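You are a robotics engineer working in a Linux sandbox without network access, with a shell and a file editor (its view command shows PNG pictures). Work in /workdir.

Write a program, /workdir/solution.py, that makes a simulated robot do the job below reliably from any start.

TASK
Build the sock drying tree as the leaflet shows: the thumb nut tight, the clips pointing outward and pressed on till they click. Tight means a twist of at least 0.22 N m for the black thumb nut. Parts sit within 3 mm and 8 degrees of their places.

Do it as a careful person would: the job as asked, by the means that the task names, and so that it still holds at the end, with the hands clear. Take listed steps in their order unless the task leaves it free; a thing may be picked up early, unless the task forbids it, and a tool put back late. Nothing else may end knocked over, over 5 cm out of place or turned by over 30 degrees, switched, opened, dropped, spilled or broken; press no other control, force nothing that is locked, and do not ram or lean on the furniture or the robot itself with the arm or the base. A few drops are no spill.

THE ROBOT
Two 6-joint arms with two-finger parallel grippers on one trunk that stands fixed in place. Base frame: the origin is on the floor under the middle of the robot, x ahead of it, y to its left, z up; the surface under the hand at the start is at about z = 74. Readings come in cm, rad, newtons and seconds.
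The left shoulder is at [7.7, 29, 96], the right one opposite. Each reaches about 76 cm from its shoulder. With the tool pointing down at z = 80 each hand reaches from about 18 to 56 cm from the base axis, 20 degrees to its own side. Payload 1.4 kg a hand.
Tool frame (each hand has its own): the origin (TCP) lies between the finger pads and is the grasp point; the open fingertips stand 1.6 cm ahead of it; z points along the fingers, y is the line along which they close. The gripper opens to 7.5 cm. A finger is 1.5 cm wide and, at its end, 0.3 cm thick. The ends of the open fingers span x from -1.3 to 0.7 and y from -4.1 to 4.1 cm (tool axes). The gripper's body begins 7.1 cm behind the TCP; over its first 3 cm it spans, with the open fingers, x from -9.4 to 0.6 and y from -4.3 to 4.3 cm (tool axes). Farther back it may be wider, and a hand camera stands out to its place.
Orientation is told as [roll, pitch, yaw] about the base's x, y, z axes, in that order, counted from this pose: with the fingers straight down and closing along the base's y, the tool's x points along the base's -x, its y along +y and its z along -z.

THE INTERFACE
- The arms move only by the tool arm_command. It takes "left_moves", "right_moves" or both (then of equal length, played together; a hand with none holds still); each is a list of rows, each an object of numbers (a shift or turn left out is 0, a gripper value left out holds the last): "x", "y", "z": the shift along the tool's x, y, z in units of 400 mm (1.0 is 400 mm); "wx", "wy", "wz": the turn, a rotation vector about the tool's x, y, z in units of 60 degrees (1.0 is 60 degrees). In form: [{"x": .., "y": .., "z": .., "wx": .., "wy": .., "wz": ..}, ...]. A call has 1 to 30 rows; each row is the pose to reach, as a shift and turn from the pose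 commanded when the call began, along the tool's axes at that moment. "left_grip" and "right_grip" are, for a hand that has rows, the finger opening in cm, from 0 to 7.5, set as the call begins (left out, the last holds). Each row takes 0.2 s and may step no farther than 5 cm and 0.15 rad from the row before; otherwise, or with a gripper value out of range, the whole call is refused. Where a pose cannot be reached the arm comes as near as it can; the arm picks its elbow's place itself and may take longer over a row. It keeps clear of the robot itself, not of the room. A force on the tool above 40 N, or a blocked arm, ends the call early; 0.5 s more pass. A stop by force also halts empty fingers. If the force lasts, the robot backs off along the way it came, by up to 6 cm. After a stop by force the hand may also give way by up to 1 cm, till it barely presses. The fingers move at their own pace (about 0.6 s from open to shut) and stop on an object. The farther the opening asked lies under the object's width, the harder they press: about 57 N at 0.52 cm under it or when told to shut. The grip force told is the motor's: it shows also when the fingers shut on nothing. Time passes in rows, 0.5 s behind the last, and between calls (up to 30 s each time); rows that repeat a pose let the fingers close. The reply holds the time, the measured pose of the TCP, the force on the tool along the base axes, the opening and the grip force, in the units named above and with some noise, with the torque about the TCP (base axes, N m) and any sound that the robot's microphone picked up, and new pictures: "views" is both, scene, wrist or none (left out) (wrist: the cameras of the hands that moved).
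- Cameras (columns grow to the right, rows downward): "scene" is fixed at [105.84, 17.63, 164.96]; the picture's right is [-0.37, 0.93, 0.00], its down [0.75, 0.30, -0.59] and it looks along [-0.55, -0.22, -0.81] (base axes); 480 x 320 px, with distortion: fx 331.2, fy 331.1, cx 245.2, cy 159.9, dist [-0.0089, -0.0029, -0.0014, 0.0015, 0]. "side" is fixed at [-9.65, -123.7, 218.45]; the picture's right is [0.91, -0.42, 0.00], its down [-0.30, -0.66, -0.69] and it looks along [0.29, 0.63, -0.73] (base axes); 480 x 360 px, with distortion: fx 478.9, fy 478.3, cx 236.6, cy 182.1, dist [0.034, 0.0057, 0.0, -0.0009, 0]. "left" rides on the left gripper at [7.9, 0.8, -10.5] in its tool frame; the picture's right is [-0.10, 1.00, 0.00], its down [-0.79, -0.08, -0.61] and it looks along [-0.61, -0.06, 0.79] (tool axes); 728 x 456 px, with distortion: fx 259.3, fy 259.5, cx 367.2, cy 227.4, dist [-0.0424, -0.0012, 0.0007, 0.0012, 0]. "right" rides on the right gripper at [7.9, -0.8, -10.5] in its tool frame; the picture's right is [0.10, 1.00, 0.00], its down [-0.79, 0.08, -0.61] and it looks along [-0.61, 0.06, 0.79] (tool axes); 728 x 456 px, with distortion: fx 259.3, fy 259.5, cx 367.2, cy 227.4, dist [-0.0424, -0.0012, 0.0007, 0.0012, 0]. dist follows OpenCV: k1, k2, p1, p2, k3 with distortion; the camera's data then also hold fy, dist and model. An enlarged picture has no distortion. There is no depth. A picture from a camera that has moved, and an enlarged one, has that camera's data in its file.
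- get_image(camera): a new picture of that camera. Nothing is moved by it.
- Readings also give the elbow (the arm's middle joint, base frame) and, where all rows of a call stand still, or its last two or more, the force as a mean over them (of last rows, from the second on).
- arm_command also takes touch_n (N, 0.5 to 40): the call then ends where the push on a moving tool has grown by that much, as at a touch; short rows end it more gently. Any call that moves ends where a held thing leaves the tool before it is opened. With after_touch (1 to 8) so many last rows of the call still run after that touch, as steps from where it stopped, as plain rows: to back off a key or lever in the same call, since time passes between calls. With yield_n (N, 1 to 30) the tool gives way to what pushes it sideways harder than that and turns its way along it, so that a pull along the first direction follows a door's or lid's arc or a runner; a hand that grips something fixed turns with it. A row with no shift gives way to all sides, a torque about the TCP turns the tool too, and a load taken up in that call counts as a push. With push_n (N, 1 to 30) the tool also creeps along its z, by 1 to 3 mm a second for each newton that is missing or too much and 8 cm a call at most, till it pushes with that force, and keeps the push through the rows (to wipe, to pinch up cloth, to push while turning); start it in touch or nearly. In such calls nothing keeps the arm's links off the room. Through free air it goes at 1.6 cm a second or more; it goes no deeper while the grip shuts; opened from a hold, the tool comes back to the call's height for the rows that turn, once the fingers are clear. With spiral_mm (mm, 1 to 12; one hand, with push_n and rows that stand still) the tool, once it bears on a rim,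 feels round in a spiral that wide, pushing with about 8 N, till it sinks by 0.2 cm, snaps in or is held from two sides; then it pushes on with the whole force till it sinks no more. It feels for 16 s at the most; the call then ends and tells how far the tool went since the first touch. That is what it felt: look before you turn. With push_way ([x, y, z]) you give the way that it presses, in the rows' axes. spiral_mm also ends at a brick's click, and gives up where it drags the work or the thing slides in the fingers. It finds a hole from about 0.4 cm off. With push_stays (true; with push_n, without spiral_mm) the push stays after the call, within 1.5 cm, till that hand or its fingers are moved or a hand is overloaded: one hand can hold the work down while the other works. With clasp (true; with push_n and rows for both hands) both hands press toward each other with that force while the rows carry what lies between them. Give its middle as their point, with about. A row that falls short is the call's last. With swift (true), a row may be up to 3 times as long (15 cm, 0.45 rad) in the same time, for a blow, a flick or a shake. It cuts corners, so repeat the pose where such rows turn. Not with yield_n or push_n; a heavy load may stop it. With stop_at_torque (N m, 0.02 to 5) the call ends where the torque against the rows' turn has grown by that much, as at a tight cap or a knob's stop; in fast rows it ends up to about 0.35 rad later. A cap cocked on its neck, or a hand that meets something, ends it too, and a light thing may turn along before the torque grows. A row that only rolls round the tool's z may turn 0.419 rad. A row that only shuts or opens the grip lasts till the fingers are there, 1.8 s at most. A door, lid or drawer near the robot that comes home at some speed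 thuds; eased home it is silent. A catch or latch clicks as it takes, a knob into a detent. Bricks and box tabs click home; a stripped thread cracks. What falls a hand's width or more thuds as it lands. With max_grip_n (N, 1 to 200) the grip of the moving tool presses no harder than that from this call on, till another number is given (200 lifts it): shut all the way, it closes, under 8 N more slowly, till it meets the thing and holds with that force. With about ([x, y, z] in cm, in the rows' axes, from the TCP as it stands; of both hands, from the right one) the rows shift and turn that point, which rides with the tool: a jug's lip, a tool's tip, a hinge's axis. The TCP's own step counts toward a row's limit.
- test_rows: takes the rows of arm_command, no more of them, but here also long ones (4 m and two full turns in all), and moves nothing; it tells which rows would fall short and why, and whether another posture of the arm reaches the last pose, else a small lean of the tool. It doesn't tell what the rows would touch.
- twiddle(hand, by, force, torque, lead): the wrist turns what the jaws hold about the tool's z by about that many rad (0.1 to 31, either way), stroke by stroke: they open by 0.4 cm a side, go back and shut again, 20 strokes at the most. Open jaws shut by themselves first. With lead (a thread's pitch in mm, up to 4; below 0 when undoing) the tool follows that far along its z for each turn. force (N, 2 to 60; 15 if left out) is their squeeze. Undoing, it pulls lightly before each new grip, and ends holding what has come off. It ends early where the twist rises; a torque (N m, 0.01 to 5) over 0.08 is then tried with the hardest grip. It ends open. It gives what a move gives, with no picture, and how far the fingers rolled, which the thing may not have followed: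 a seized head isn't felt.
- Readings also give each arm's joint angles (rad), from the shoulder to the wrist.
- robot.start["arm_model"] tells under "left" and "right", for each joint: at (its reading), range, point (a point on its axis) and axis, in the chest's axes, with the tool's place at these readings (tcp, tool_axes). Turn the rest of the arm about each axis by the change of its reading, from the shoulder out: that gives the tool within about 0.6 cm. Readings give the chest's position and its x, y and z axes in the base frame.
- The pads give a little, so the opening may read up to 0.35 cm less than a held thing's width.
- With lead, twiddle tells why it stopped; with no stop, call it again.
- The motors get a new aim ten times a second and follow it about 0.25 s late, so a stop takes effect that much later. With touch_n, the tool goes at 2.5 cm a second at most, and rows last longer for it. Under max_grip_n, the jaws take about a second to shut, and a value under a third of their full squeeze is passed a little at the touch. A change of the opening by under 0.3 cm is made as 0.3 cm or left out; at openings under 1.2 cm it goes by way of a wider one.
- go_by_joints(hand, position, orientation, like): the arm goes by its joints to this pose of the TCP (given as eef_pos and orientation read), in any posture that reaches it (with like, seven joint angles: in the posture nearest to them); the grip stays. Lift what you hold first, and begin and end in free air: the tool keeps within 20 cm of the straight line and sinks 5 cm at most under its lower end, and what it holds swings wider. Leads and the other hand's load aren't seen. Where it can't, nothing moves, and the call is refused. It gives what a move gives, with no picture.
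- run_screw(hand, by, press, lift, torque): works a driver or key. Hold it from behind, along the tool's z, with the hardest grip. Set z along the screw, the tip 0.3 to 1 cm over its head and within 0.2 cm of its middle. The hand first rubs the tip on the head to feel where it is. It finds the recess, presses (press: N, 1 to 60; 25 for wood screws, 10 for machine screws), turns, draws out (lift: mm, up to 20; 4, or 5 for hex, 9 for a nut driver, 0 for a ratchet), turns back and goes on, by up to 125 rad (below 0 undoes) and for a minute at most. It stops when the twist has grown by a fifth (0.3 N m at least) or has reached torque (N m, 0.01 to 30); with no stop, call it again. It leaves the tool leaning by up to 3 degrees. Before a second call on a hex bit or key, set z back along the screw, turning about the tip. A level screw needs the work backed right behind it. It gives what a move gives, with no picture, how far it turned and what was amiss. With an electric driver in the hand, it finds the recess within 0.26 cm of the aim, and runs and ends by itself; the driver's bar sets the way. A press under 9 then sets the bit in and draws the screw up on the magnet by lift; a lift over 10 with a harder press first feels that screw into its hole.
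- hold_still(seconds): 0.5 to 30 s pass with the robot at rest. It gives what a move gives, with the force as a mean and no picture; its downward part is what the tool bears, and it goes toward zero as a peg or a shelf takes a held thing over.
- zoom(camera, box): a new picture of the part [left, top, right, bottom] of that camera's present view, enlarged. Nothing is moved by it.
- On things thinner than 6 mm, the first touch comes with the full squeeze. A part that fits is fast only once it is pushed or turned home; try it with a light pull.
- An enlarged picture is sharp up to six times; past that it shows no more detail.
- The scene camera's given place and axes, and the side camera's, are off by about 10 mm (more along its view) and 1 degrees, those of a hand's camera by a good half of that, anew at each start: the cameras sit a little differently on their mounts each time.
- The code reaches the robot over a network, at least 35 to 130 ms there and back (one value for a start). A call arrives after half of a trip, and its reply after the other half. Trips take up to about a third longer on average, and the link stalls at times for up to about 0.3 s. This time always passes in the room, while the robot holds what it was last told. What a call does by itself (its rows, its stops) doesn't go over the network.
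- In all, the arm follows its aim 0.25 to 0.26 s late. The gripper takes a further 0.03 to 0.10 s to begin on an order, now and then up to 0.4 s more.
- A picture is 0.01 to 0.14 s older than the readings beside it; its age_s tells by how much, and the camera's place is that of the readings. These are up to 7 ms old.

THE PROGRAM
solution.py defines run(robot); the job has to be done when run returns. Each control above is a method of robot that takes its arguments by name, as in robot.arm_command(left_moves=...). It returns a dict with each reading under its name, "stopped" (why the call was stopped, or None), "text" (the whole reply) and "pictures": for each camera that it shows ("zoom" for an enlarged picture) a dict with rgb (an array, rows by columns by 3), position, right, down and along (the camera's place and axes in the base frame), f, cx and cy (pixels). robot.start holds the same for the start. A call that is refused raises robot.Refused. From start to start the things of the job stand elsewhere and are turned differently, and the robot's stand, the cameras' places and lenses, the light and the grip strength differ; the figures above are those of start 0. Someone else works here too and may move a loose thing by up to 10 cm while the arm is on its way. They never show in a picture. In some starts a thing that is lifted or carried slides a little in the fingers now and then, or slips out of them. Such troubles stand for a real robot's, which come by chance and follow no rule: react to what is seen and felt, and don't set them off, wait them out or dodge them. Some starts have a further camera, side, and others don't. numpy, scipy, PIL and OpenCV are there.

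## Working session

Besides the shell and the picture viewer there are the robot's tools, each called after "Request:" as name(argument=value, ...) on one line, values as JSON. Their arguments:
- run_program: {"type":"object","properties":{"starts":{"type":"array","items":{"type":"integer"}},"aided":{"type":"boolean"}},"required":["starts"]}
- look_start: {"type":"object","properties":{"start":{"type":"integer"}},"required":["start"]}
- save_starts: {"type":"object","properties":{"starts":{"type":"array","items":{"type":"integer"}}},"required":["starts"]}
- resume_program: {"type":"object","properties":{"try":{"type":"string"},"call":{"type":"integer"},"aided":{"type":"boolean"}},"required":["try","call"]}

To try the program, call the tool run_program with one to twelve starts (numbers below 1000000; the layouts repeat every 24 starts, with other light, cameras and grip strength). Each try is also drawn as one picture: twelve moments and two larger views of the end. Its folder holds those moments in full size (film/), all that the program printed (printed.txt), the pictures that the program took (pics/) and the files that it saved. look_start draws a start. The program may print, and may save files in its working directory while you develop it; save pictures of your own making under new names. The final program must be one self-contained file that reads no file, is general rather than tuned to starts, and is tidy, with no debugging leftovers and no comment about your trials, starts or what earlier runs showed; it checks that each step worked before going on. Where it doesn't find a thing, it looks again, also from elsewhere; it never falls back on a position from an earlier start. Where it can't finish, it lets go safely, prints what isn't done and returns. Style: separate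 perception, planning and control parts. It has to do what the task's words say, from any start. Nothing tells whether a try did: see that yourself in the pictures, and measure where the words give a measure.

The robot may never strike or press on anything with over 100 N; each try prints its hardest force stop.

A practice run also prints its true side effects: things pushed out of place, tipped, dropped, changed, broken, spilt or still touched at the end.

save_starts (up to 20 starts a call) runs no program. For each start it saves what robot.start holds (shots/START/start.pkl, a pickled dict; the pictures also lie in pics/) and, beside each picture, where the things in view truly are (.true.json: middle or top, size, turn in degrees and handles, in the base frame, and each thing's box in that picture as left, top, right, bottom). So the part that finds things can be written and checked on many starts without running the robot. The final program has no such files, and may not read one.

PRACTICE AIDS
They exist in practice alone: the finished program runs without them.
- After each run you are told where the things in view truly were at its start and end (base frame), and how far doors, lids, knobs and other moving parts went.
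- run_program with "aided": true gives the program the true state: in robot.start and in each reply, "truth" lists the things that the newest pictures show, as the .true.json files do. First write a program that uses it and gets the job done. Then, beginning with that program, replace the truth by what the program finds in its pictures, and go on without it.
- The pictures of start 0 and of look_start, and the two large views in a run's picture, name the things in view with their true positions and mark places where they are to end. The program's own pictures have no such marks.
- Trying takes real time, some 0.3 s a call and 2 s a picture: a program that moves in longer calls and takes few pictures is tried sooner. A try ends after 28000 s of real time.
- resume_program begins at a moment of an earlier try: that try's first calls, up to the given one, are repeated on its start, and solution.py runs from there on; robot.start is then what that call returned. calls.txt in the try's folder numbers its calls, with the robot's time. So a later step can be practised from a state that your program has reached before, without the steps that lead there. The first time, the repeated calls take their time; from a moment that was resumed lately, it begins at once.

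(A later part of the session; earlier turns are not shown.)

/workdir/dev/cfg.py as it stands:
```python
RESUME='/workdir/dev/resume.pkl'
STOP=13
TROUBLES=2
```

```bash
cd /workdir && cat src/h_plan.py
```

```text
# ======================================================================================
# Planning: grasps, places to put things down, and ways that keep clear
# ======================================================================================

@dataclass(eq=False)
class Grasp:
    tool: np.ndarray        # in the part's frame
    width: float
    opening: float
    cost: float
    exact: bool = True      # fit for mounting the part, not only for carrying it
    rise: float = 3.5       # length of the straight way down to it
    skew: float = 0.0       # how far the closing fingers turn the part
    margin: float = 0.3     # room that the hand needs

    @classmethod
    def of(cls, held):
        return cls(inverse(held.place), held.width, held.width + 1.5, 0, margin=-0.15)

    @cached_property
    def closed(self):
        """The tool in the part's frame once the fingers have turned it."""
        return turned_about(self.tool, (0, 0, PAD), -self.skew * UP)


@dataclass
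class Pick:
    hand: "Hand"
    thing: Thing
    grasp: Grasp
    cost: float


def pinch(at, lowest, yaw, pitch, roll=0.0):
    """The tool pose with the pads at a point seen from above and the fingertips at a height."""
    tool = tool_pose((0, 0, 0), yaw, pitch, roll)
    tips = apply(tool, [(x, 0, FINGER_TIP) for x in (-FINGER_FRONT, FINGER_FRONT)])
    pad = apply(tool, (0, 0, PAD))
    return shifted(tool, (at[0] - pad[0], at[1] - pad[1], lowest - tips[:, 2].min()))


@lru_cache
def grasps_of(kind):
    pitches, yaws = np.arange(-10, 46, 5) * DEG, np.arange(0, 360, 15) * DEG

    def effort(pitch):
        return ((pitch - 3 * DEG) / (18 * DEG)) ** 2

    if kind in (ARM, CLIP):
        spots, lowest, width = ((3.7, 4.7), 0.35, 1.16) if kind is ARM else ((1.15,), 0.25, 1.25)
        found = [Grasp(pinch((x, 0), lowest, flip, pitch), width, 3.0, effort(pitch) + flip / 4 + 0.1 * k, pitch < 31 * DEG)
                 for k, x in enumerate(spots) for flip in (0, math.pi) for pitch in pitches]
        return found + [Grasp(pinch(kind.middle, 0.25, flip + skew * DEG, pitch), width, 3 + abs(skew) / 25, effort(pitch) + abs(skew) / 8,
                              False, skew=skew * DEG)
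                        for skew in (-55, -40, -20, 0, 20, 40, 55) for flip in (0, math.pi) for pitch in pitches[2:]]
    lowest, width, steepest, rise = {STAND: (10.3, 1.57, 0, 9.0), DRIP: (1.2, 2.98, 0, 4.0), HUB: (2.25, 2.0, 26 * DEG, 4.0),
                                     CLAMP: (0.72, 3.0, 26 * DEG, 3.5), NUT: (0.55, 3.35, 1 * DEG, 3.5)}[kind]
    found = [Grasp(pinch((0, 0), lowest, yaw, pitch), width, width + 2.2, effort(pitch), -DEG < pitch < steepest, rise)
             for yaw in yaws for pitch in pitches[1:]]
    if kind is DRIP:
        found += [Grasp(upright((0, 0, 0), yaw) @ pinch((0, sign * 5.9), 0.6, 0, pitch, -sign * 13 * DEG), 0.27, 2.4, 2 * effort(pitch))
                  for yaw in yaws for sign in (1, -1) for pitch in pitches[1:7]]
    return found


class Planner:
    TRAVEL_MARGIN, RELEASE = 2.0, 0.8
    CANOPY = {STAND: 1.0, DRIP: 1.0, HUB: 1.0, ARM: 11.8, CLAMP: 11.8, NUT: 11.8, CLIP: 16.0}  # tree's radius at that step

    def __init__(self, world, hands):
        self.world, self.hands = world, hands
        self.site = None        # the stand's place to be, while it is not yet there
        self.random = np.random.default_rng(0)

    def obstacles(self, hand, without=()):
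        blocks = [SHOULDER_BEAM, TRUNK, block(pose((14, -42 * hand.side, 0)), 89, 140, 0, 22, 17)]
        if self.world.table is None:
            return blocks + [block(pose((60, 0, 0)), 0, TABLE + STUD_TOP, 0, 40, 90), block(pose((80, 0, 0)), 0, 106, 0, 20, 90)]
        if self.world.table.leaflet is not None:
            blocks += leaflet_blocks(self.world.table.leaflet)
        return blocks + [each for thing in self.world.things if thing not in without for each in thing.kind.blocks(thing.place)]

    def future_tree(self, kind):
        if self.site is None:
            return []
        return STAND.blocks(self.site) + [block(self.site, POST_TOP, POST_TOP + 2.5, self.CANOPY[kind])]

    def corridor(self):
        """The strip of table over which the stand will slide."""
        if self.site is None:
            return []
        start, end = self.world.loose(STAND)[0].place[:3, 3], self.site[:3, 3]
        return [block(upright((start + end) / 2, math.atan2(*(end - start)[1::-1])), 0, 5, 8.0, apart(start, end) / 2)]

    @staticmethod
    def clearance(tools, balls, blocks):
        """For each tool pose, the least room between the balls and the blocks or the table."""
        centres = balls[:, :3] @ tools[:, :3, :3].swapaxes(1, 2) + tools[:, None, :3, 3]
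        room = np.minimum(distances(centres, blocks).min(-1), centres[..., 2] - TABLE + 0.15)
        return (room - balls[:, 3]).min(-1)

    @staticmethod
    def balls(hand, opening, held=None):
        balls = hand_balls(round(opening, 1), hand.side)
        return np.vstack([balls, np.c_[apply(held.place, held.kind.probes), np.zeros(len(held.kind.probes))]]) if held else balls

    def strain(self, hand, tools):
        """Grows as the postures for these poses come near the arm's limits; infinite beyond them."""
        q = posture(tools, hand.side) - self.world.errors[hand.name][:6]
        room = np.minimum(q - JOINT_LOW, JOINT_HIGH - q)
        cost = (np.maximum(0.4 - room, 0) ** 2).sum(-1) * 20 + 0.2 * q[..., 5] ** 2
        return np.where((room > 0.08).all(-1), cost, np.inf)

    def _line_strain(self, hand, tools, rise):
        return np.maximum(self.strain(hand, tools), self.strain(hand, shifted(tools, np.multiply.outer(rise, UP))))

    def _line_clear(self, hand, tool, rise, opening, blocks, margin):
        tools = np.array([shifted(tool, height * UP) for height in np.linspace(0, rise, 2 + int(rise / 1.5))])
        return self.clearance(tools, self.balls(hand, opening), blocks).min() > margin

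    def still_free(self, pick):
        hand, grasp = pick.hand, pick.grasp
        return self._line_clear(hand, pick.thing.place @ grasp.tool, grasp.rise, grasp.opening, self.obstacles(hand, [pick.thing]), 0.05)

    def picks(self, hand, kind, place, grasps, blocks):
        """The strain of each of the grasps that can be had on a part at a place."""
        strains = self._line_strain(hand, place @ np.array([grasp.tool for grasp in grasps]), [grasp.rise for grasp in grasps])
        return {grasp: strain for grasp, strain in zip(grasps, strains)
                if strain < np.inf and self._line_clear(hand, place @ grasp.tool, grasp.rise, grasp.opening, blocks, grasp.margin)}

    def best_seat(self, hand, seats, grasp, blocks):
        """The least straining seat, with that strain, that a part held in this way can be put on."""
        rise = seats[0].gates[0] + 1.0
        strains = self._line_strain(hand, np.array([seat.place for seat in seats]) @ grasp.tool, rise)
        for k in np.argsort(strains)[:6]:
            if strains[k] < np.inf and self._line_clear(hand, seats[k].place @ grasp.tool, rise, grasp.width + self.RELEASE, blocks, grasp.margin):
                return seats[k], strains[k]
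        return None, np.inf

    def tree_obstacles(self, hand, kind):
        """What the hand has to keep clear of while it mounts a part."""
        return self.obstacles(hand, self.world.mounted({CLIP: ARM, NUT: CLAMP}.get(kind)))

    def mountings(self, kind):
        """For each hand, the grasps with which it can mount the part, each with the strain of that."""
        grasps, found = [grasp for grasp in grasps_of(kind) if grasp.exact], {}
        seats = self.world.free_seats(kind)
        for hand in self.hands:
            blocks = self.tree_obstacles(hand, kind)
            strains = {grasp: self.best_seat(hand, seats, grasp, blocks)[1] if seats else 0.0 for grasp in grasps}
            found[hand] = {grasp: strain for grasp, strain in strains.items() if strain < np.inf}
        return found

    def direct(self, things, mountings):
        """The best way to take one of the things straight to a seat."""
        found = [Pick(hand, thing, grasp, strain + 2 * options[grasp] + 2 * grasp.cost)
                 for hand, options in mountings.items() if options for thing in things
                 for grasp, strain in self.picks(hand, thing.kind, thing.place, list(options), self.obstacles(hand, [thing])).items()]
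        return min(found, key=lambda pick: pick.cost, default=None)

    def in_the_way(self, thing):
        """Whether a part lies in the stand's path, or out of reach once the tree stands."""
        if distances(apply(thing.place, thing.kind.probes), self.corridor()).min() < 1.5:
            return True
        gone = [thing] + self.world.loose(STAND)
        for hand in self.hands:
            picks = self.picks(hand, thing.kind, thing.place, grasps_of(thing.kind), self.obstacles(hand, gone) + self.future_tree(thing.kind))
            if sum(strain + grasp.cost < 5 for grasp, strain in picks.items()) >= 3:
                return False
        return apart(thing.middle, self.site[:3, 3]) < 32

    def free_places(self, kind, without):
        """Places on the table with room for a part."""
        yaws = np.arange(0, 360, 20) * DEG
        spots = np.array([(x, y, TABLE) for x in np.arange(24, 62, 3.0) for y in np.arange(-66, 67, 3.0)])
        turns = np.array([upright((0, 0, 0), yaw) @ pose((-kind.middle[0], 0, 0)) for yaw in yaws])
        places = shifted(np.tile(turns, (len(spots), 1, 1)), np.repeat(spots, len(turns), 0))
        outline = kind.probes[ConvexHull(kind.probes[:, :2]).vertices]
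        points = np.vstack([outline, kind.middle]) @ places[:, :3, :3].swapaxes(1, 2) + places[:, None, :3, 3]
        room = distances(points, self.obstacles(self.hands[0], without) + self.corridor()).min((1, 2))
        room = np.minimum(room, self.world.table.from_edge(points.reshape(-1, 3)).reshape(len(places), -1).min(1) - 1)
        return places[room > 2.8], room[room > 2.8]

    def staging(self, thing, mountings):
        """The best way to take a part so as to lay it down where it can be taken for mounting."""
        picks = []
        for hand in self.hands:
            strains = self.picks(hand, thing.kind, thing.place, grasps_of(thing.kind), self.obstacles(hand, [thing]))
            picks += sorted((Pick(hand, thing, grasp, strain + grasp.cost) for grasp, strain in strains.items()), key=lambda pick: pick.cost)[:12]
        return self.resting_place(thing, picks, mountings)[0]

    def resting_place(self, thing, picks, mountings):
        """The best of the picks for laying the part down, and the place for that."""
        kind, ways = thing.kind, []
        places, room = self.free_places(kind, [thing])
        blocks = {hand: self.obstacles(hand, [thing]) for hand in self.hands}
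        onward = self._onward_costs(kind, places, mountings) + np.maximum(5 - room, 0) * 0.5
        onward += np.linalg.norm(places[:, :2, 3] - thing.place[:2, 3], axis=1) / 25
        for pick in picks:
            costs = pick.cost + self._line_strain(pick.hand, places @ pick.grasp.closed, pick.grasp.rise) + onward
            ways += [(costs[k], pick, k) for k in np.argsort(costs)[:400] if costs[k] < np.inf]

        @lru_cache(maxsize=None)
        def serves(k):
            return any(self.picks(hand, kind, places[k], list(options), blocks[hand] + self.future_tree(kind))
                       for hand, options in mountings.items() if options)

        for cost, pick, k in sorted(ways, key=lambda way: way[0]):
            hand, grasp = pick.hand, pick.grasp
            if self._line_clear(hand, places[k] @ grasp.closed, grasp.rise, grasp.opening, blocks[hand], grasp.margin) and serves(k):
                return Pick(hand, thing, grasp, cost), places[k]
        return None, None

    def _onward_costs(self, kind, places, mountings):
        costs = np.full(len(places), np.inf)
        for hand, options in mountings.items():
            for grasp in sorted(options, key=lambda each: each.cost + options[each])[:40]:
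                costs = np.minimum(costs, self.strain(hand, places @ grasp.tool) + grasp.cost + options[grasp])
        tree = self.world.mounted(STAND)[0].place if self.site is None else self.site
        middles = places[:, :3, :3] @ kind.middle + places[:, :3, 3]
        return costs + np.maximum(self.CANOPY[kind] + 13 - np.linalg.norm(middles[:, :2] - tree[:2, 3], axis=1), 0)

    def drag(self, stand):
        """How to take the stand by its post, and the place as near to its site as that hand can slide it."""
        way = self.site[:3, 3] - stand.place[:3, 3]
        for share in (1, 0.75, 0.5, 0.3):
            goals = np.array([shifted(stand.place @ upright((0, 0, 0), yaw * DEG), share * way) for yaw in range(-40, 41, 10)])
            found = []
            for hand in self.hands:
                blocks = self.obstacles(hand, [stand])
                for grasp, strain in self.picks(hand, STAND, stand.place, grasps_of(STAND), self.obstacles(hand)).items():
                    costs = strain + 0.3 * grasp.cost + self._line_strain(hand, goals @ grasp.tool, grasp.rise) + np.abs(np.linspace(-1, 1, 9))
                    if costs.min() < np.inf and self._line_clear(hand, goals[costs.argmin()] @ grasp.tool, grasp.rise, grasp.opening, blocks, 0):
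                        found.append((Pick(hand, stand, grasp, costs.min()), goals[costs.argmin()]))
            if found:
                return min(found, key=lambda each: each[0].cost)
        return None, None

    def lookouts(self, point, hands, distances=(6, 9)):
        """Hands and tool poses, the best first and all from different sides, that show a point between the open fingers."""
        found = []
        for hand in hands:
            bearing = math.atan2(*(point - shoulder(hand.side))[1::-1])
            tools = np.array([tool_pose(point, bearing + yaw * DEG, pitch * DEG) @ pose((0, 0, -distance))
                              for yaw in range(-90, 91, 15) for pitch in (0, 10, 20, 30, 45) for distance in distances])
            costs = self.strain(hand, tools) + np.linalg.norm(tools[:, :3, 3] - point, axis=1) / 10 + 3 * (1 + tools[:, 2, 2])
            costs[self.clearance(tools, self.balls(hand, OPEN), self.obstacles(hand)) < self.TRAVEL_MARGIN] = np.inf
            found += [(cost, hand, tool) for cost, tool in zip(costs, tools) if cost < np.inf]
        chosen = []
        for _, hand, tool in sorted(found, key=lambda each: each[0]):
            if all(tool[:3, 1] @ other[:3, 1] < math.cos(25 * DEG) for _, other in chosen):
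                chosen.append((hand, tool))
        return chosen

    def way_out(self, hand):
        """The pose straight above the tool at which the hand and its load are clear."""
        tools = shifted(np.tile(hand.tool, (20, 1, 1)), np.arange(20.0)[:, None] * UP)
        tools = tools[:max(1, np.cumprod(np.isfinite(posture(tools, hand.side)).all(1)).sum())]
        room = self.clearance(tools, self.balls(hand, hand.width, hand.held), self.obstacles(hand))
        room = np.minimum(room, 1.5) - 0.01 * np.arange(len(tools))
        return tools[room.argmax()]

    def viewpoint(self, hand, eyes, entry, anchor):
        """A tool pose near the entry from which the anchor shows well past the hand and its load."""
        tools = np.array([shifted(entry, entry[:3, :2] @ (back, aside) * (1, 1, 0) + up * UP) for back in (-3, 0, 3, 6)
                          for aside in (-13, -8, -4, 0, 4, 8, 13) for up in (0.5, 3)])
        usable = (self.strain(hand, tools) < np.inf) & (self.clearance(tools, self.balls(hand, hand.width, hand.held), self.obstacles(hand)) > 1.0)
        points = apply(anchor.place, anchor.kind.probes)

        def worth(tool):
            lens = eyes.lens(hand, tool)
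            shown = lens.shows(lens.pixels(points)) & lens.unhidden(points, eyes.blockers(hand, anchor, tool))
            return shown.mean() - 0.03 * norm(tool[:3, 3] - entry[:3, 3])

        return max(tools[usable], key=worth, default=entry)

    def route(self, hand, goal):
        """Postures from where the hand is to the goal posture, with room to spare between them."""
        balls, blocks = self.balls(hand, max(hand.width, hand.opening), hand.held), np.array(self.obstacles(hand))
        errors = self.world.joint_errors(hand.name, hand.q)
        ends = np.array([hand.q, goal])
        end_tools = forward(ends + errors, hand.side)
        end_room = self.clearance(end_tools, balls, blocks)

        def free(postures):
            tools = forward(postures + errors, hand.side)
            gone = np.linalg.norm(tools[:, None, :3, 3] - end_tools[:, :3, 3], axis=-1)
            return self.clearance(tools, balls, blocks) > np.minimum(self.TRAVEL_MARGIN, (end_room + 0.2 * gone - 0.15).min(1))

        def open_between(a, b):
            return free(np.linspace(a, b, 3 + int(np.abs(b - a) @ (45, 45, 30, 25, 20, 12) / 1.5))).all()

        if open_between(*ends):
            return list(ends)
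        lifted = posture(np.array([shifted(tool, h * UP) for tool in end_tools for h in (2, 5, 9, 14, 19)]), hand.side) - errors
        for scatter, count in ((0.2, 120), (0.35, 200), (0.5, 300)):
            noise = self.random.normal(0, scatter, (count, 6)) * (0.8, 1, 1, 0.6, 0.2, 0.8) - (0, 0.6 * scatter, 0, 0, 0, 0)
            noise[:, 3] -= noise[:, 1] + noise[:, 2]
            nodes = np.vstack([lifted, ends[0] + self.random.uniform(-0.1, 1.1, (count, 1)) * (ends[1] - ends[0]) + noise])
            nodes = nodes[((nodes > JOINT_LOW + 0.06) & (nodes < JOINT_HIGH - 0.06)).all(1)]
            nodes = np.vstack([ends, nodes[free(nodes)]])
            way = self._shortest(nodes, forward(nodes, hand.side), open_between)
            if way:
                return way
        return None

    @staticmethod
    def _shortest(nodes, tools, open_between):
        """From the first node to the second; a link is only checked once the shortest way runs over it."""
        marks = np.c_[tools[:, :3, 3], 12 * tools[:, :3, 2], 6 * tools[:, :3, 0]]
        lengths, checked = np.linalg.norm(marks[:, None] - marks, axis=-1) + 1, set()
        for _ in range(500):
            before = dijkstra(lengths, indices=0, return_predecessors=True)[1]
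            way = [1]
            while way[-1] > 0:
                way.append(before[way[-1]])
            if way[-1] < 0:
                return None
            for a, b in zip(way, way[1:]):
                if (a, b) not in checked and not open_between(nodes[a], nodes[b]):
                    lengths[a, b] = lengths[b, a] = np.inf
                    break
                checked.add((a, b))
            else:
                return list(nodes[way[::-1]])
        return None
```

```bash
cd /workdir && cat src/e_vision.py; cat dev/devtools.py
```

```text
# ======================================================================================
# Perception: pictures, colours, and the fit of a shape's edges to a picture
# ======================================================================================

TABLE_TINT = np.array([0.6, 0.48, 0.375], np.float32)
COLOURS = {     # hue, saturation and brightness, once the table has been given its tint
    "table": ((12, 38), (0.22, 0.58), (0.2, 9)),
    "yellow": ((36, 65), (0.55, 1), (0.15, 9)),
    "green": ((100, 190), (0.18, 1), (0.1, 9)),
    "blue": ((200, 260), (0.42, 1), (0.08, 9)),
    "orange": ((0, 32), (0.62, 1), (0.2, 9)),
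    "white": ((0, 360), (0, 0.2), (0.42, 9)),
    "grey": ((0, 360), (0, 0.25), (0.08, 0.55)),
    "dark": ((0, 360), (0, 1), (0, 0.2)),
}


def camera_pose(picture):
    axes = np.c_[picture["right"], picture["down"], picture["along"]]
    return pose(picture["position"], Rotation.from_matrix(axes).as_rotvec())


class Lens:
    """A camera's place and the way that it maps points to pixels."""

    def __init__(self, picture, place):
        self.place, self.eye = place, place[:3, 3]
        self.size = np.array(picture["rgb"].shape[1::-1])
        self.focal = np.array([picture["f"], picture.get("fy", picture["f"])], float)
        self.centre = np.array([picture["cx"], picture["cy"]], float)
        self.bend = np.array(picture.get("dist", np.zeros(5)), float)

    def local(self, points):
        return (np.asarray(points) - self.eye) @ self.place[:3, :3]

    def pixels(self, points):
        local = self.local(points)
        flat = np.clip(local[..., :2] / np.maximum(local[..., 2:], 0.3), -1.9, 1.9)
        x, y, r2 = flat[..., 0], flat[..., 1], (flat ** 2).sum(-1)
        k1, k2, p1, p2, _ = self.bend
        scale = 1 + k1 * np.minimum(r2, 3.2) + k2 * np.minimum(r2, 3.2) ** 2
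        bent = [x * scale + 2 * p1 * x * y + p2 * (r2 + 2 * x * x), y * scale + p1 * (r2 + 2 * y * y) + 2 * p2 * x * y]
        return np.stack(bent, -1) * self.focal + self.centre

    def shows(self, pixels, border=4):
        return ((pixels > border) & (pixels < self.size - 1 - border)).all(-1)

    def on_level(self, pixels, z):
        """Where the rays through these pixels meet a level plane."""
        flat = cv2.undistortPoints(((pixels - self.centre) / self.focal).reshape(-1, 1, 2), np.eye(3), self.bend)[:, 0]
        rays = np.c_[flat, np.ones(len(flat))] @ self.place[:3, :3].T
        return self.eye + rays * ((z - self.eye[2]) / np.minimum(rays[:, 2:], -1e-3))

    def silhouette(self, shape, place):
        image = np.zeros(self.size[::-1], np.uint8)
        for corners in shape.corners:
            cv2.fillConvexPoly(image, cv2.convexHull(self.pixels(apply(place, corners)).round().astype(np.int32)), 1)
        return image

    def unhidden(self, points, blockers):
        """Which points are not behind one of the blockers, each a shape with its place."""
        seen = np.ones(len(points), bool)
        rays = points - self.eye
        lengths = np.linalg.norm(rays, axis=1)
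        for shape, place in blockers:
            middle, radius = apply(place, shape.bounds[0]) - self.eye, shape.bounds[1] + 0.2
            share = np.clip(rays @ middle / lengths ** 2, 0, 1)
            near = seen & (np.linalg.norm(share[:, None] * rays - middle, axis=1) < radius)
            if near.any():
                back = inverse(place)
                seen[near] = ~shape.hides(apply(back, self.eye), apply(back, points[near]), 0.05)
        return seen


class View(Lens):
    def __init__(self, picture, place, gain):
        super().__init__(picture, place)
        self.gain = gain  # dev
        self.rgb = picture["rgb"].astype(np.float32) / 255 * gain
        self.hsv = cv2.cvtColor(cv2.GaussianBlur(self.rgb, (0, 0), 0.8), cv2.COLOR_RGB2HSV)

    def mask(self, colour):
        low, high = np.array(COLOURS[colour], np.float32).T
        found = cv2.inRange(self.hsv, low, high + 1e-3) > 0
        if colour == "dark":
            found |= self.mask("grey") & (self.hsv[..., 2] < 0.4)
        return found


def colour_gain(pictures):
    """Factors for red, green and blue that give the table, in the upper part of the pictures, its tint."""
    pixels = np.vstack([picture["rgb"][:190:4, 120:-120:4].reshape(-1, 3) for picture in pictures]).astype(np.float32) / 255
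    hue, saturation, value = cv2.cvtColor(pixels[None], cv2.COLOR_RGB2HSV)[0].T
    brown = (hue > 5) & (hue < 42) & (saturation > 0.15) & (saturation < 0.62) & (value > 0.15)
    return TABLE_TINT / np.median(pixels[brown] if brown.any() else pixels, 0)


def looked_up(image, pixels):
    columns, rows = np.clip(pixels.round().astype(int), 0, np.array(image.shape[1::-1]) - 1).T
    return image[rows, columns]


@dataclass
class Edges:
    """The visible edge points of a shape at a place."""
    points: np.ndarray      # in the shape's frame
    pixels: np.ndarray
    normals: np.ndarray     # across the edge in the picture; on the outline they point outward
    outline: np.ndarray


def visible_edges(view, shape, place, blockers):
    eye = apply(inverse(place), view.eye)
    points, tangents = shape.edges(eye)
    world = apply(place, points)
    pixels = view.pixels(world)
    along = view.pixels(apply(place, points + 0.01 * tangents)) - pixels
    lengths = np.linalg.norm(along, axis=1)
    keep = view.shows(pixels) & (lengths > 0.003 * view.focal[0] / np.maximum(view.local(world)[:, 2], 1))
    keep &= ~shape.hides(eye, points, -0.012)
    keep[keep] = view.unhidden(world[keep], blockers)
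    points, pixels, normals = points[keep], pixels[keep], along[keep, ::-1] * (-1, 1) / lengths[keep, None]
    body = view.silhouette(shape, place).astype(int)
    side = looked_up(body, pixels - 4 * normals) - looked_up(body, pixels + 4 * normals)
    return Edges(points, pixels, normals * np.where(side < 0, -1, 1)[:, None], (side != 0) & (points[:, 2] < shape.coloured_up_to))


def edge_offsets(image, pixels, normals, reach):
    """Along each normal, the offset and strength of the best edge within reach. In a mask it must fall outward."""
    steps = np.arange(-reach - 3, reach + 3.1, 0.5)
    profiles = 0
    for aside in (-1.5, 0, 1.5):
        grid = (pixels + aside * normals[:, ::-1] * (1, -1))[:, None] + steps[:, None] * normals[:, None]
        profiles += cv2.remap(image, grid.astype(np.float32), None, cv2.INTER_LINEAR, borderMode=cv2.BORDER_REPLICATE) / 3
    if image.ndim == 2:
        strength = -gaussian_filter1d(profiles, 3, axis=1, order=1) * 12
    else:
        strength = np.linalg.norm(gaussian_filter1d(profiles, 1.6, axis=1, order=1), axis=2) * 45
    peak = (strength >= np.roll(strength, 1, 1)) & (strength > np.roll(strength, -1, 1)) & (np.abs(steps) <= reach)
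    score = peak * strength * np.exp(-0.85 * (steps / reach) ** 2)
    rows, best = np.arange(len(pixels)), score.argmax(1).clip(1, len(steps) - 2)
    before, at, after = (strength[rows, best + k] for k in (-1, 0, 1))
    offsets = steps[best] + 0.25 * (before - after) / np.minimum(before - 2 * at + after, -1e-6)
    found = (score[rows, best] > 0) & (at > 0.25)
    return np.where(found, offsets, 0), np.where(found, np.minimum(at, 1), 0)


@dataclass
class Fit:
    place: np.ndarray
    information: np.ndarray     # what the picture alone tells about a shift and turn from that place
    pull: np.ndarray            # and the way in which it pulls
    seen: float = 0.0           # length of the visible edges
    outline: float = 0.0        # share of the outline that lies on an edge of the picture
    detail: float = 0.0         # the same for all edges
    colour: float = 0.0         # share of the outline with the right colour inside

    @property
    def good(self):
        return self.seen > 2.5 and self.outline > 0.55 and self.colour > 0.6

    @property
    def merit(self):
        return self.outline + self.detail + self.colour


class Fitter:
    """Finds the place of a shape in a view, from a guess with its covariance."""

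    MODEL_ERROR, PIXEL_ERROR, INDEPENDENT_POINTS = 0.015, 0.4, 20
    COARSE = ((True, 24), (True, 12), (True, 6))        # stages: by the colour's mask or not, reach in pixels
    FINE = ((False, 4), (False, 3), (False, 2.5))

    def __init__(self, view, shape, blockers):
        self.view, self.shape, self.blockers = view, shape, blockers
        self.mask = cv2.morphologyEx(view.mask(shape.colour).astype(np.float32), cv2.MORPH_CLOSE, np.ones((5, 5)))

    def fit(self, guess, spread, starts=()):
        """The best fit, begun at the guess or else at each of the starts."""
        spread = spread + np.diag([1e-6] * 3 + [1e-9] * 3)
        fits = [self._refine(self._slide(start, spread), start, spread, self.COARSE + self.FINE) for start in (starts or [guess])]
        fits.append(self._refine(guess, guess, spread, ((False, 8),) + self.FINE))
        return max(fits, key=lambda fit: fit.merit)

    def _scale(self, place):
        """Pixels a cm."""
        return self.view.focal[0] / max(3.0, self.view.local(apply(place, self.shape.bounds[0]))[2])

    def _slide(self, place, spread):
        """Shifts the shape across the picture to where it best covers its colour."""
        view, scale = self.view, self._scale(place)
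        across = view.place[:3, :2]
        doubt = 3 * scale * math.sqrt(np.linalg.eigvalsh(across.T @ spread[:3, :3] @ across).max())
        if doubt < 10:
            return place
        window = int(min(doubt, 240) / 3)
        body, field = view.silhouette(self.shape, place)[::3, ::3], (2 * self.mask - 1)[::3, ::3]
        for shape, at in self.blockers:
            if shape.colour in ("dark", self.shape.colour):
                field = field * (1 - view.silhouette(shape, at)[::3, ::3])
        template = 2.0 * body.astype(np.float32) - cv2.dilate(body, np.ones((9, 9)))
        scores = cv2.matchTemplate(np.pad(field, window), template, cv2.TM_CCORR)
        offsets = np.stack(np.meshgrid(*[np.arange(-window, window + 1)] * 2), -1)
        scores = scores - 0.05 * body.sum() * (offsets ** 2).sum(-1) / window ** 2
        return shifted(place, across @ offsets.reshape(-1, 2)[scores.argmax()] * 3 / scale)

    def _refine(self, place, guess, spread, stages):
        prior = np.linalg.inv(spread)
        fit = Fit(place, np.zeros((6, 6)), np.zeros(6))
        for coarse, reach in stages:
            edges = visible_edges(self.view, self.shape, fit.place, self.blockers)
            use = edges.outline if coarse else np.ones(len(edges.points), bool)
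            if use.sum() < 8:
                continue
            offsets, weights = edge_offsets(self.mask if coarse else self.view.rgb, edges.pixels[use], edges.normals[use], reach)
            found = edges.pixels[use] + offsets[:, None] * edges.normals[use]
            for _ in range(3):
                fit = self._step(fit.place, edges.points[use], found, edges.normals[use], weights, reach, guess, prior)
        return self._rate(fit)

    def _step(self, place, points, found, normals, weights, reach, guess, prior):
        view, scale = self.view, self._scale(place)
        world = apply(place, points)
        local = view.local(world)
        misses = ((found - view.pixels(world)) * normals).sum(1)
        slopes = np.c_[normals, -(normals * local[:, :2]).sum(1) / local[:, 2]] * view.focal[0] / local[:, 2:]
        slopes = slopes @ view.place[:3, :3].T
        rows = np.c_[slopes, np.cross(world - place[:3, 3], slopes)]
        weights = weights / (1 + (misses / max(0.7, reach / 4)) ** 2)
        weights *= min(1, self.INDEPENDENT_POINTS / (weights.sum() + 1e-9))
        weights /= self.PIXEL_ERROR ** 2 + (self.MODEL_ERROR * scale) ** 2
        information, pull = rows.T @ (weights[:, None] * rows), rows.T @ (weights * misses)
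        step = np.linalg.solve(information + prior, pull - prior @ between(guess, place))
        return Fit(nudged(place, step), information, pull - information @ step)

    def _rate(self, fit):
        edges = visible_edges(self.view, self.shape, fit.place, self.blockers)
        if edges.outline.sum() >= 8:
            tolerance = max(1.3, self.shape.roughness * self._scale(fit.place))
            offsets, weights = edge_offsets(self.view.rgb, edges.pixels, edges.normals, tolerance + 1)
            on_edge = (weights > 0) & (np.abs(offsets) < tolerance)
            fit.seen = len(on_edge) * self.shape.spacing
            fit.outline, fit.detail = on_edge[edges.outline].mean(), on_edge.mean()
            fit.colour = looked_up(self.mask, edges.pixels - 5 * edges.normals)[edges.outline].mean()
        return fit


def candidates(view, hand_mask):
    """Kinds and rough places of the patches of a part's colour and size that lie on the table."""
    table, found = view.mask("table"), []
    barred = cv2.dilate(hand_mask, np.ones((11, 11))) > 0
    barred[:2] = barred[-2:] = barred[:, :2] = barred[:, -2:] = True
    for kind in KINDS:
        mask = (view.mask(kind.shape.colour) & (hand_mask == 0)).astype(np.uint8)
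        mask = cv2.morphologyEx(mask, cv2.MORPH_CLOSE, np.ones((3, 3)))
        if kind in (STAND, DRIP, NUT):
            mask = cv2.morphologyEx(mask, cv2.MORPH_OPEN, np.ones((5, 5)))
        count, labels, stats, _ = cv2.connectedComponentsWithStats(mask)
        for label in np.nonzero(stats[1:, 4] >= 20)[0] + 1:
            patch = labels == label
            around = (cv2.dilate(patch.astype(np.uint8), np.ones((11, 11))) > 0) & ~cv2.dilate(mask, np.ones((5, 5))).astype(bool)
            if barred[patch].any() or table[around].mean() < 0.45:
                continue
            spots = view.on_level(np.argwhere(patch)[:, ::-1].astype(float), TABLE + kind.middle[2])
            centre, (a, b), angle = cv2.minAreaRect(spots[:, :2].astype(np.float32))
            if 0.6 * kind.length < max(a, b) < 1.35 * kind.length + 2.5 and (kind.period > 3 or min(a, b) > 0.55 * kind.length):
                place = upright((*centre, TABLE), (angle + 90 * (b > a)) * DEG if kind.period > 3 else 0.0)
                found.append((kind, place @ pose((-kind.middle[0], 0, 0))))
    return found


def hex_scores(view, stand, yaws, blockers):
    """How well the corners of the stand's hexagon, at each of the yaws, lie on edges of the picture."""
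    axis = apply(stand, np.linspace(POST_TOP + 0.5, HEX_TOP - 0.4, 30)[:, None] * UP)
    axis = axis[view.shows(view.pixels(axis)) & view.unhidden(axis, blockers)]
    if len(axis) < 12:
        return np.zeros(len(yaws))
    towards = math.atan2(*(view.eye - axis[0])[1::-1])
    away, aside = apart(view.eye, axis[0]), np.arange(-0.9, 0.9, 0.005)
    grid = view.pixels(axis[:, None] + aside[:, None] * heading(towards + math.pi / 2)).astype(np.float32)
    profile = cv2.remap(view.rgb, grid, None, cv2.INTER_LINEAR, borderMode=cv2.BORDER_REPLICATE)
    strength = np.linalg.norm(np.median(gaussian_filter1d(profile, 3, axis=1, order=1), axis=0), axis=1) ** 0.5
    strength = strength / strength.mean() - 1
    shifts, scores, radius = np.arange(-0.1, 0.1, 0.005), [], 1 / math.sqrt(3)
    for yaw in yaws:
        corners = wrap(yaw + np.arange(30, 360, 60) * DEG - towards)
        corners = corners[np.abs(corners) < 120 * DEG - math.asin(0.5 / away)]
        across = radius * np.sin(corners) * away / (away - radius * np.cos(corners))
        scores.append(np.interp(shifts[:, None] + across, aside, strength).sum(1).max())
    return np.array(scores)


class TableMap:
    """Where the table's top is, and where the leaflet stands on it, from views of it."""

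    CELL, ORIGIN, SIZE = 0.5, np.array([10.0, -80.0]), (180, 320)

    def __init__(self, views):
        cells = np.stack(np.meshgrid(*map(np.arange, self.SIZE), indexing="ij"), -1)
        points = np.concatenate([self.ORIGIN + cells * self.CELL, np.full((*self.SIZE, 1), TABLE)], -1).reshape(-1, 3)
        table, white = np.zeros((2, len(points)), bool)
        for view, hand_mask in views:
            pixels = view.pixels(points)
            seen = view.shows(pixels) & (looked_up(hand_mask, pixels) == 0)
            table |= seen & looked_up(view.mask("table"), pixels)
            white |= seen & looked_up(view.mask("white"), pixels)
        table = cv2.morphologyEx(table.reshape(self.SIZE).astype(np.uint8), cv2.MORPH_OPEN, np.ones((5, 5)))
        self.leaflet = self._find_leaflet(table, white.reshape(self.SIZE) & (table == 0))
        _, labels, stats, _ = cv2.connectedComponentsWithStats(table)
        top = binary_fill_holes(labels == 1 + stats[1:, 4].argmax()) if len(stats) > 1 else table
        self.inland = cv2.distanceTransform(np.pad(top, 1).astype(np.uint8), cv2.DIST_L2, 5)[1:-1, 1:-1] * self.CELL

    def _find_leaflet(self, table, white):
        """The straight edge, as wide as the leaflet, with table before it and white behind it."""
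        reach = int(LEAFLET_WIDTH / 2 / self.CELL) + 8
        x, y = np.mgrid[-reach:reach + 1, -reach:reach + 1] * self.CELL
        best, foot = 0.55, None
        for yaw in np.arange(-60, 61, 2) * DEG:
            behind, along = x * math.cos(yaw) + y * math.sin(yaw), np.abs(y * math.cos(yaw) - x * math.sin(yaw))
            strips = [((np.abs(behind - middle) < 1) & (along < LEAFLET_WIDTH / 2)).astype(np.float32) for middle in (-1, 1)]
            shares = [cv2.filter2D(image.astype(np.float32), -1, strip / strip.sum(), borderType=cv2.BORDER_CONSTANT)
                      for image, strip in zip((table, white), strips)]
            score = shares[0] * shares[1]
            if score.max() > best:
                best = score.max()
                foot = upright((*(self.ORIGIN + np.array(np.unravel_index(score.argmax(), self.SIZE)) * self.CELL), TABLE), yaw)
        return foot

    def from_edge(self, points):
        """How far these points lie from the edge of the table's top."""
        return looked_up(self.inland.T, (np.asarray(points)[..., :2] - self.ORIGIN) / self.CELL)


import numpy as np, cv2, pickle, time, os, sys
np.set_printoptions(precision=2,suppress=True,linewidth=200)
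class DevStop(Exception): pass
class Dev:
    Stop=DevStop
    def __init__(s): s.n=0; s.k=0; s.f=None; s.G=None; s.truth=None; s.t0=time.time(); s.clock=0; s.moves=[]
    def begin(s,robot):
        os.makedirs('dbg',exist_ok=True); s.f=open('dbg/log.txt','w',buffering=1); s.robot=robot; s.state=None
        cfg=dict(); exec(open('/workdir/dev/cfg.py').read(),cfg); s.cfg=cfg
        if robot.start.get('clock',1)>0.5 or 'left_eef_pos' not in robot.start:
            s.state=pickle.load(open(cfg['RESUME'],'rb')); s.n=s.state['n']; s.k=s.state['k']
            class P:
                start=s.state['start']
                def __getattr__(_,a): return getattr(robot,a)
            s.robot=P()
        return s.robot
    def checkpoint(s,job):
        w=job.world; T=w.things
        st=dict(n=s.n,k=s.k,start=s.robot.start,errors=w.errors,mounts=w.mounts,cov=w.covariance,table=w.table and w.table.__dict__,
            things=[dict(t.__dict__,kind=t.kind.name,seat=t.seat and (T.index(t.seat.anchor),t.seat.offset,t.seat.gates)) for t in T],
            hands=[dict({k:v for k,v in h.__dict__.items() if k not in('robot','world','held')},held=h.held and dict(h.held.__dict__,kind=h.held.kind.name)) for h in job.hands],gains=job.eyes.gains,site=job.planner.site,
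            job={k:v for k,v in job.__dict__.items() if isinstance(v,(bool,int,float,np.ndarray))},active=job.active and job.active.name)
        pickle.dump(st,open(f'dbg/ck{s.n:04d}.pkl','wb')); s.log('checkpoint',s.n,'sim %.0f real %.0f'%(s.clock,time.time()-s.t0))
        stop=s.cfg.get('STOP')
        if stop and sum(t.mounted for t in T)>=stop: s.world(job); job.MOST_TROUBLES=-1; raise DevStop
    def restore(s,job,st=None):
        st=st or s.state; G=s.G
        if not st: return
        w=job.world; K={k.name:k for k in G['KINDS']}
        w.errors,w.mounts,w.covariance=st['errors'],st['mounts'],st['cov']
        if st['table']: w.table=G['TableMap'].__new__(G['TableMap']); w.table.__dict__.update(st['table'])
        for d in st['things']:
            t=G['Thing'](None,None,None); t.__dict__.update(d); t.kind=K[d['kind']]; w.things.append(t)
        for t in w.things:
            if t.seat: t.seat=G['Seat'](w.things[t.seat[0]],*t.seat[1:])
        for h,d in zip(job.hands,st['hands']):
            h.__dict__.update(d)
            if h.held: h.held=G['Held'](**dict(h.held,kind=K[h.held['kind']]))
            if h.name==st['active']: job.active=h
        job.eyes.gains=st['gains']; job.planner.site=st['site']; job.__dict__.update(st['job'])
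    def trouble(s,job,t):
        import traceback
        s.log('TROUBLE',t,[f.name for f in traceback.extract_tb(t.__traceback__)]); s.troubles=getattr(s,'troubles',0)+1
        if s.troubles>s.cfg.get('TROUBLES',99): s.world(job); raise DevStop
    def guard(s):
        import contextlib; return contextlib.suppress(DevStop)
    def call(s): s.n+=1
    def note(s,*a):
        if s.f: print(f'{s.n:4d}',*[round(float(x),3) if isinstance(x,(float,np.floating)) else x for x in a],file=s.f)
    def log(s,*a): s.note('##',*a)
    def reply(s,hand,r):
        s.clock=r.get('clock',0)
        extra=[l for l in r['text'].split('\n') if not l.startswith(('left_','right_','chest','clock')) and 'joints allow' not in l and l.strip()]
        if extra or r['stopped']: s.log('reply',r['stopped'],extra)
    def follow(s,h,goal,shake):
        s.note('move' if shake is None else 'ease',h.name[0],h.tool[:3,3],'miss',np.round((h.q-goal)*1000,1),'F',h.force,'T',h.torque,'w',h.width)
    def raw(s,view): return cv2.imencode('.jpg',np.round(view.rgb/view.gain*255).astype(np.uint8),[1,96,cv2.IMWRITE_JPEG_SAMPLING_FACTOR,cv2.IMWRITE_JPEG_SAMPLING_FACTOR_444])[1]
    def fit(s,name,view,shape,guess,spread,blockers,starts,fit):
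        if not view or not fit: s.note('fit',name,'no view'); return
        G=s.G; d=G['between'](guess,fit.place); s.k+=1
        s.note('fit',s.k,name,'OK' if fit.good else 'BAD','seen %.1f out %.2f det %.2f col %.2f'%(fit.seen,fit.outline,fit.detail,fit.colour),'at',fit.place[:3,3],'yaw %.1f tilt %.1f'%(G['yaw_of'](fit.place)*57.3,G['tilt_of'](fit.place)*57.3),'d',d[:3]*10,d[3:]*57.3)
        if not s.f: return
        pickle.dump(dict(n=s.n,name=name,lens=(view.place,view.focal,view.centre,view.bend),gain=view.gain,raw=s.raw(view),shape=s.key(shape),guess=guess,spread=spread,blockers=[(s.key(a),b) for a,b in blockers],starts=starts,place=fit.place),open(f'dbg/f{s.k:03d}.pkl','wb'))
    def key(s,shape):
        for k in s.G['KINDS']:
            if k.shape is shape: return k.name
        return float(2*np.abs(shape.corners[0][:,1]).min())
    def draw(s,view,shape,place,blockers,text):
        im=np.ascontiguousarray((np.clip(view.rgb,0,1)*255).astype(np.uint8)[:,:,::-1]); e=s.G['visible_edges'](view,shape,place,blockers)
        for u,o in zip(e.pixels,e.outline): cv2.circle(im,tuple(np.round(u*8).astype(int).tolist()),7,(255,0,255) if o else (255,255,0),-1,cv2.LINE_AA,3)
        cv2.putText(im,text,(4,445),0,.7,(0,255,255),2); return im
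    def glance(s,view,covered,found):
        s.k+=1; s.note('glance',s.k,[k.name for k,_,_ in found])
        if not s.f: return
        im=np.ascontiguousarray((np.clip(view.rgb,0,1)*255).astype(np.uint8)[:,:,::-1]); cv2.drawContours(im,cv2.findContours(covered,0,1)[0],-1,(0,255,255),1)
        for k,u,y in found: cv2.putText(im,k.name[:4],tuple(u.astype(int).tolist()),0,.45,(255,0,255),1)
        cv2.putText(im,str(s.k),(4,445),0,.7,(0,255,255),2); cv2.imwrite(f'dbg/f{s.k:03d}.jpg',im)
        pickle.dump(dict(n=s.n,name='glance',lens=(view.place,view.focal,view.centre,view.bend),gain=view.gain,raw=s.raw(view),covered=np.packbits(covered)),open(f'dbg/f{s.k:03d}.pkl','wb'))
    def hexagon(s,view,stand,yaws,scores,blockers):
        s.k+=1; s.note('hex',s.k,'best %.0f'%(yaws[scores.argmax()]*57.3),np.round(scores[::3],1))
        if view and s.f:
            im=np.ascontiguousarray((np.clip(view.rgb,0,1)*255).astype(np.uint8)[:,:,::-1]); cv2.imwrite(f'dbg/f{s.k:03d}.jpg',im)
            pickle.dump(dict(n=s.n,name='hex',lens=(view.place,view.focal,view.centre,view.bend),gain=view.gain,raw=s.raw(view),place=stand.place,blockers=[(s.key(a),b) for a,b in blockers]),open(f'dbg/f{s.k:03d}.pkl','wb'))
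    def world(s,job):
        G=s.G; w=job.world
        for t in sorted(w.things,key=lambda t:t.kind.name):
            c={'arm':4.3,'clip':2.2}.get(t.kind.name,0); s.log('thing',t.kind.name,G['apply'](t.place,(c,0,0)),'yaw %.1f tilt %.1f'%(G['yaw_of'](t.place)*57.3,G['tilt_of'](t.place)*57.3),t.sightings,'mounted'*t.mounted)
        for h in job.hands: s.log('cal',h.name,w.errors[h.name][:12]*57.3,'mount',G['between'](h.given_mount,w.mounts[h.name])*[1,1,1,57,57,57],'bias',h.bias*1000)
        if w.table:
            L=w.table.leaflet; s.log('leaflet',None if L is None else (L[:3,3],round(G['yaw_of'](L)*57.3)))
            im=cv2.cvtColor(np.clip(w.table.inland*20+(w.table.inland>0)*80,0,255).astype(np.uint8),8); P=lambda p:tuple(((p[:2]-w.table.ORIGIN)/w.table.CELL)[::-1].astype(int).tolist())
            for t in w.things:
                for p in G['apply'](t.place,t.kind.probes): cv2.circle(im,P(p),1,(0,0,255),-1)
            if L is not None: cv2.line(im,P(G['apply'](L,(0,21,0))),P(G['apply'](L,(0,-21,0))),(0,255,0),1)
            cv2.imwrite('dbg/map.png',im)
        s.log('time real %.0f cpu %.0f sim %.0f'%(time.time()-s.t0,time.process_time(),s.clock)); pickle.dump(s.moves,open('dbg/moves.pkl','wb'))
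DEV=Dev()
```

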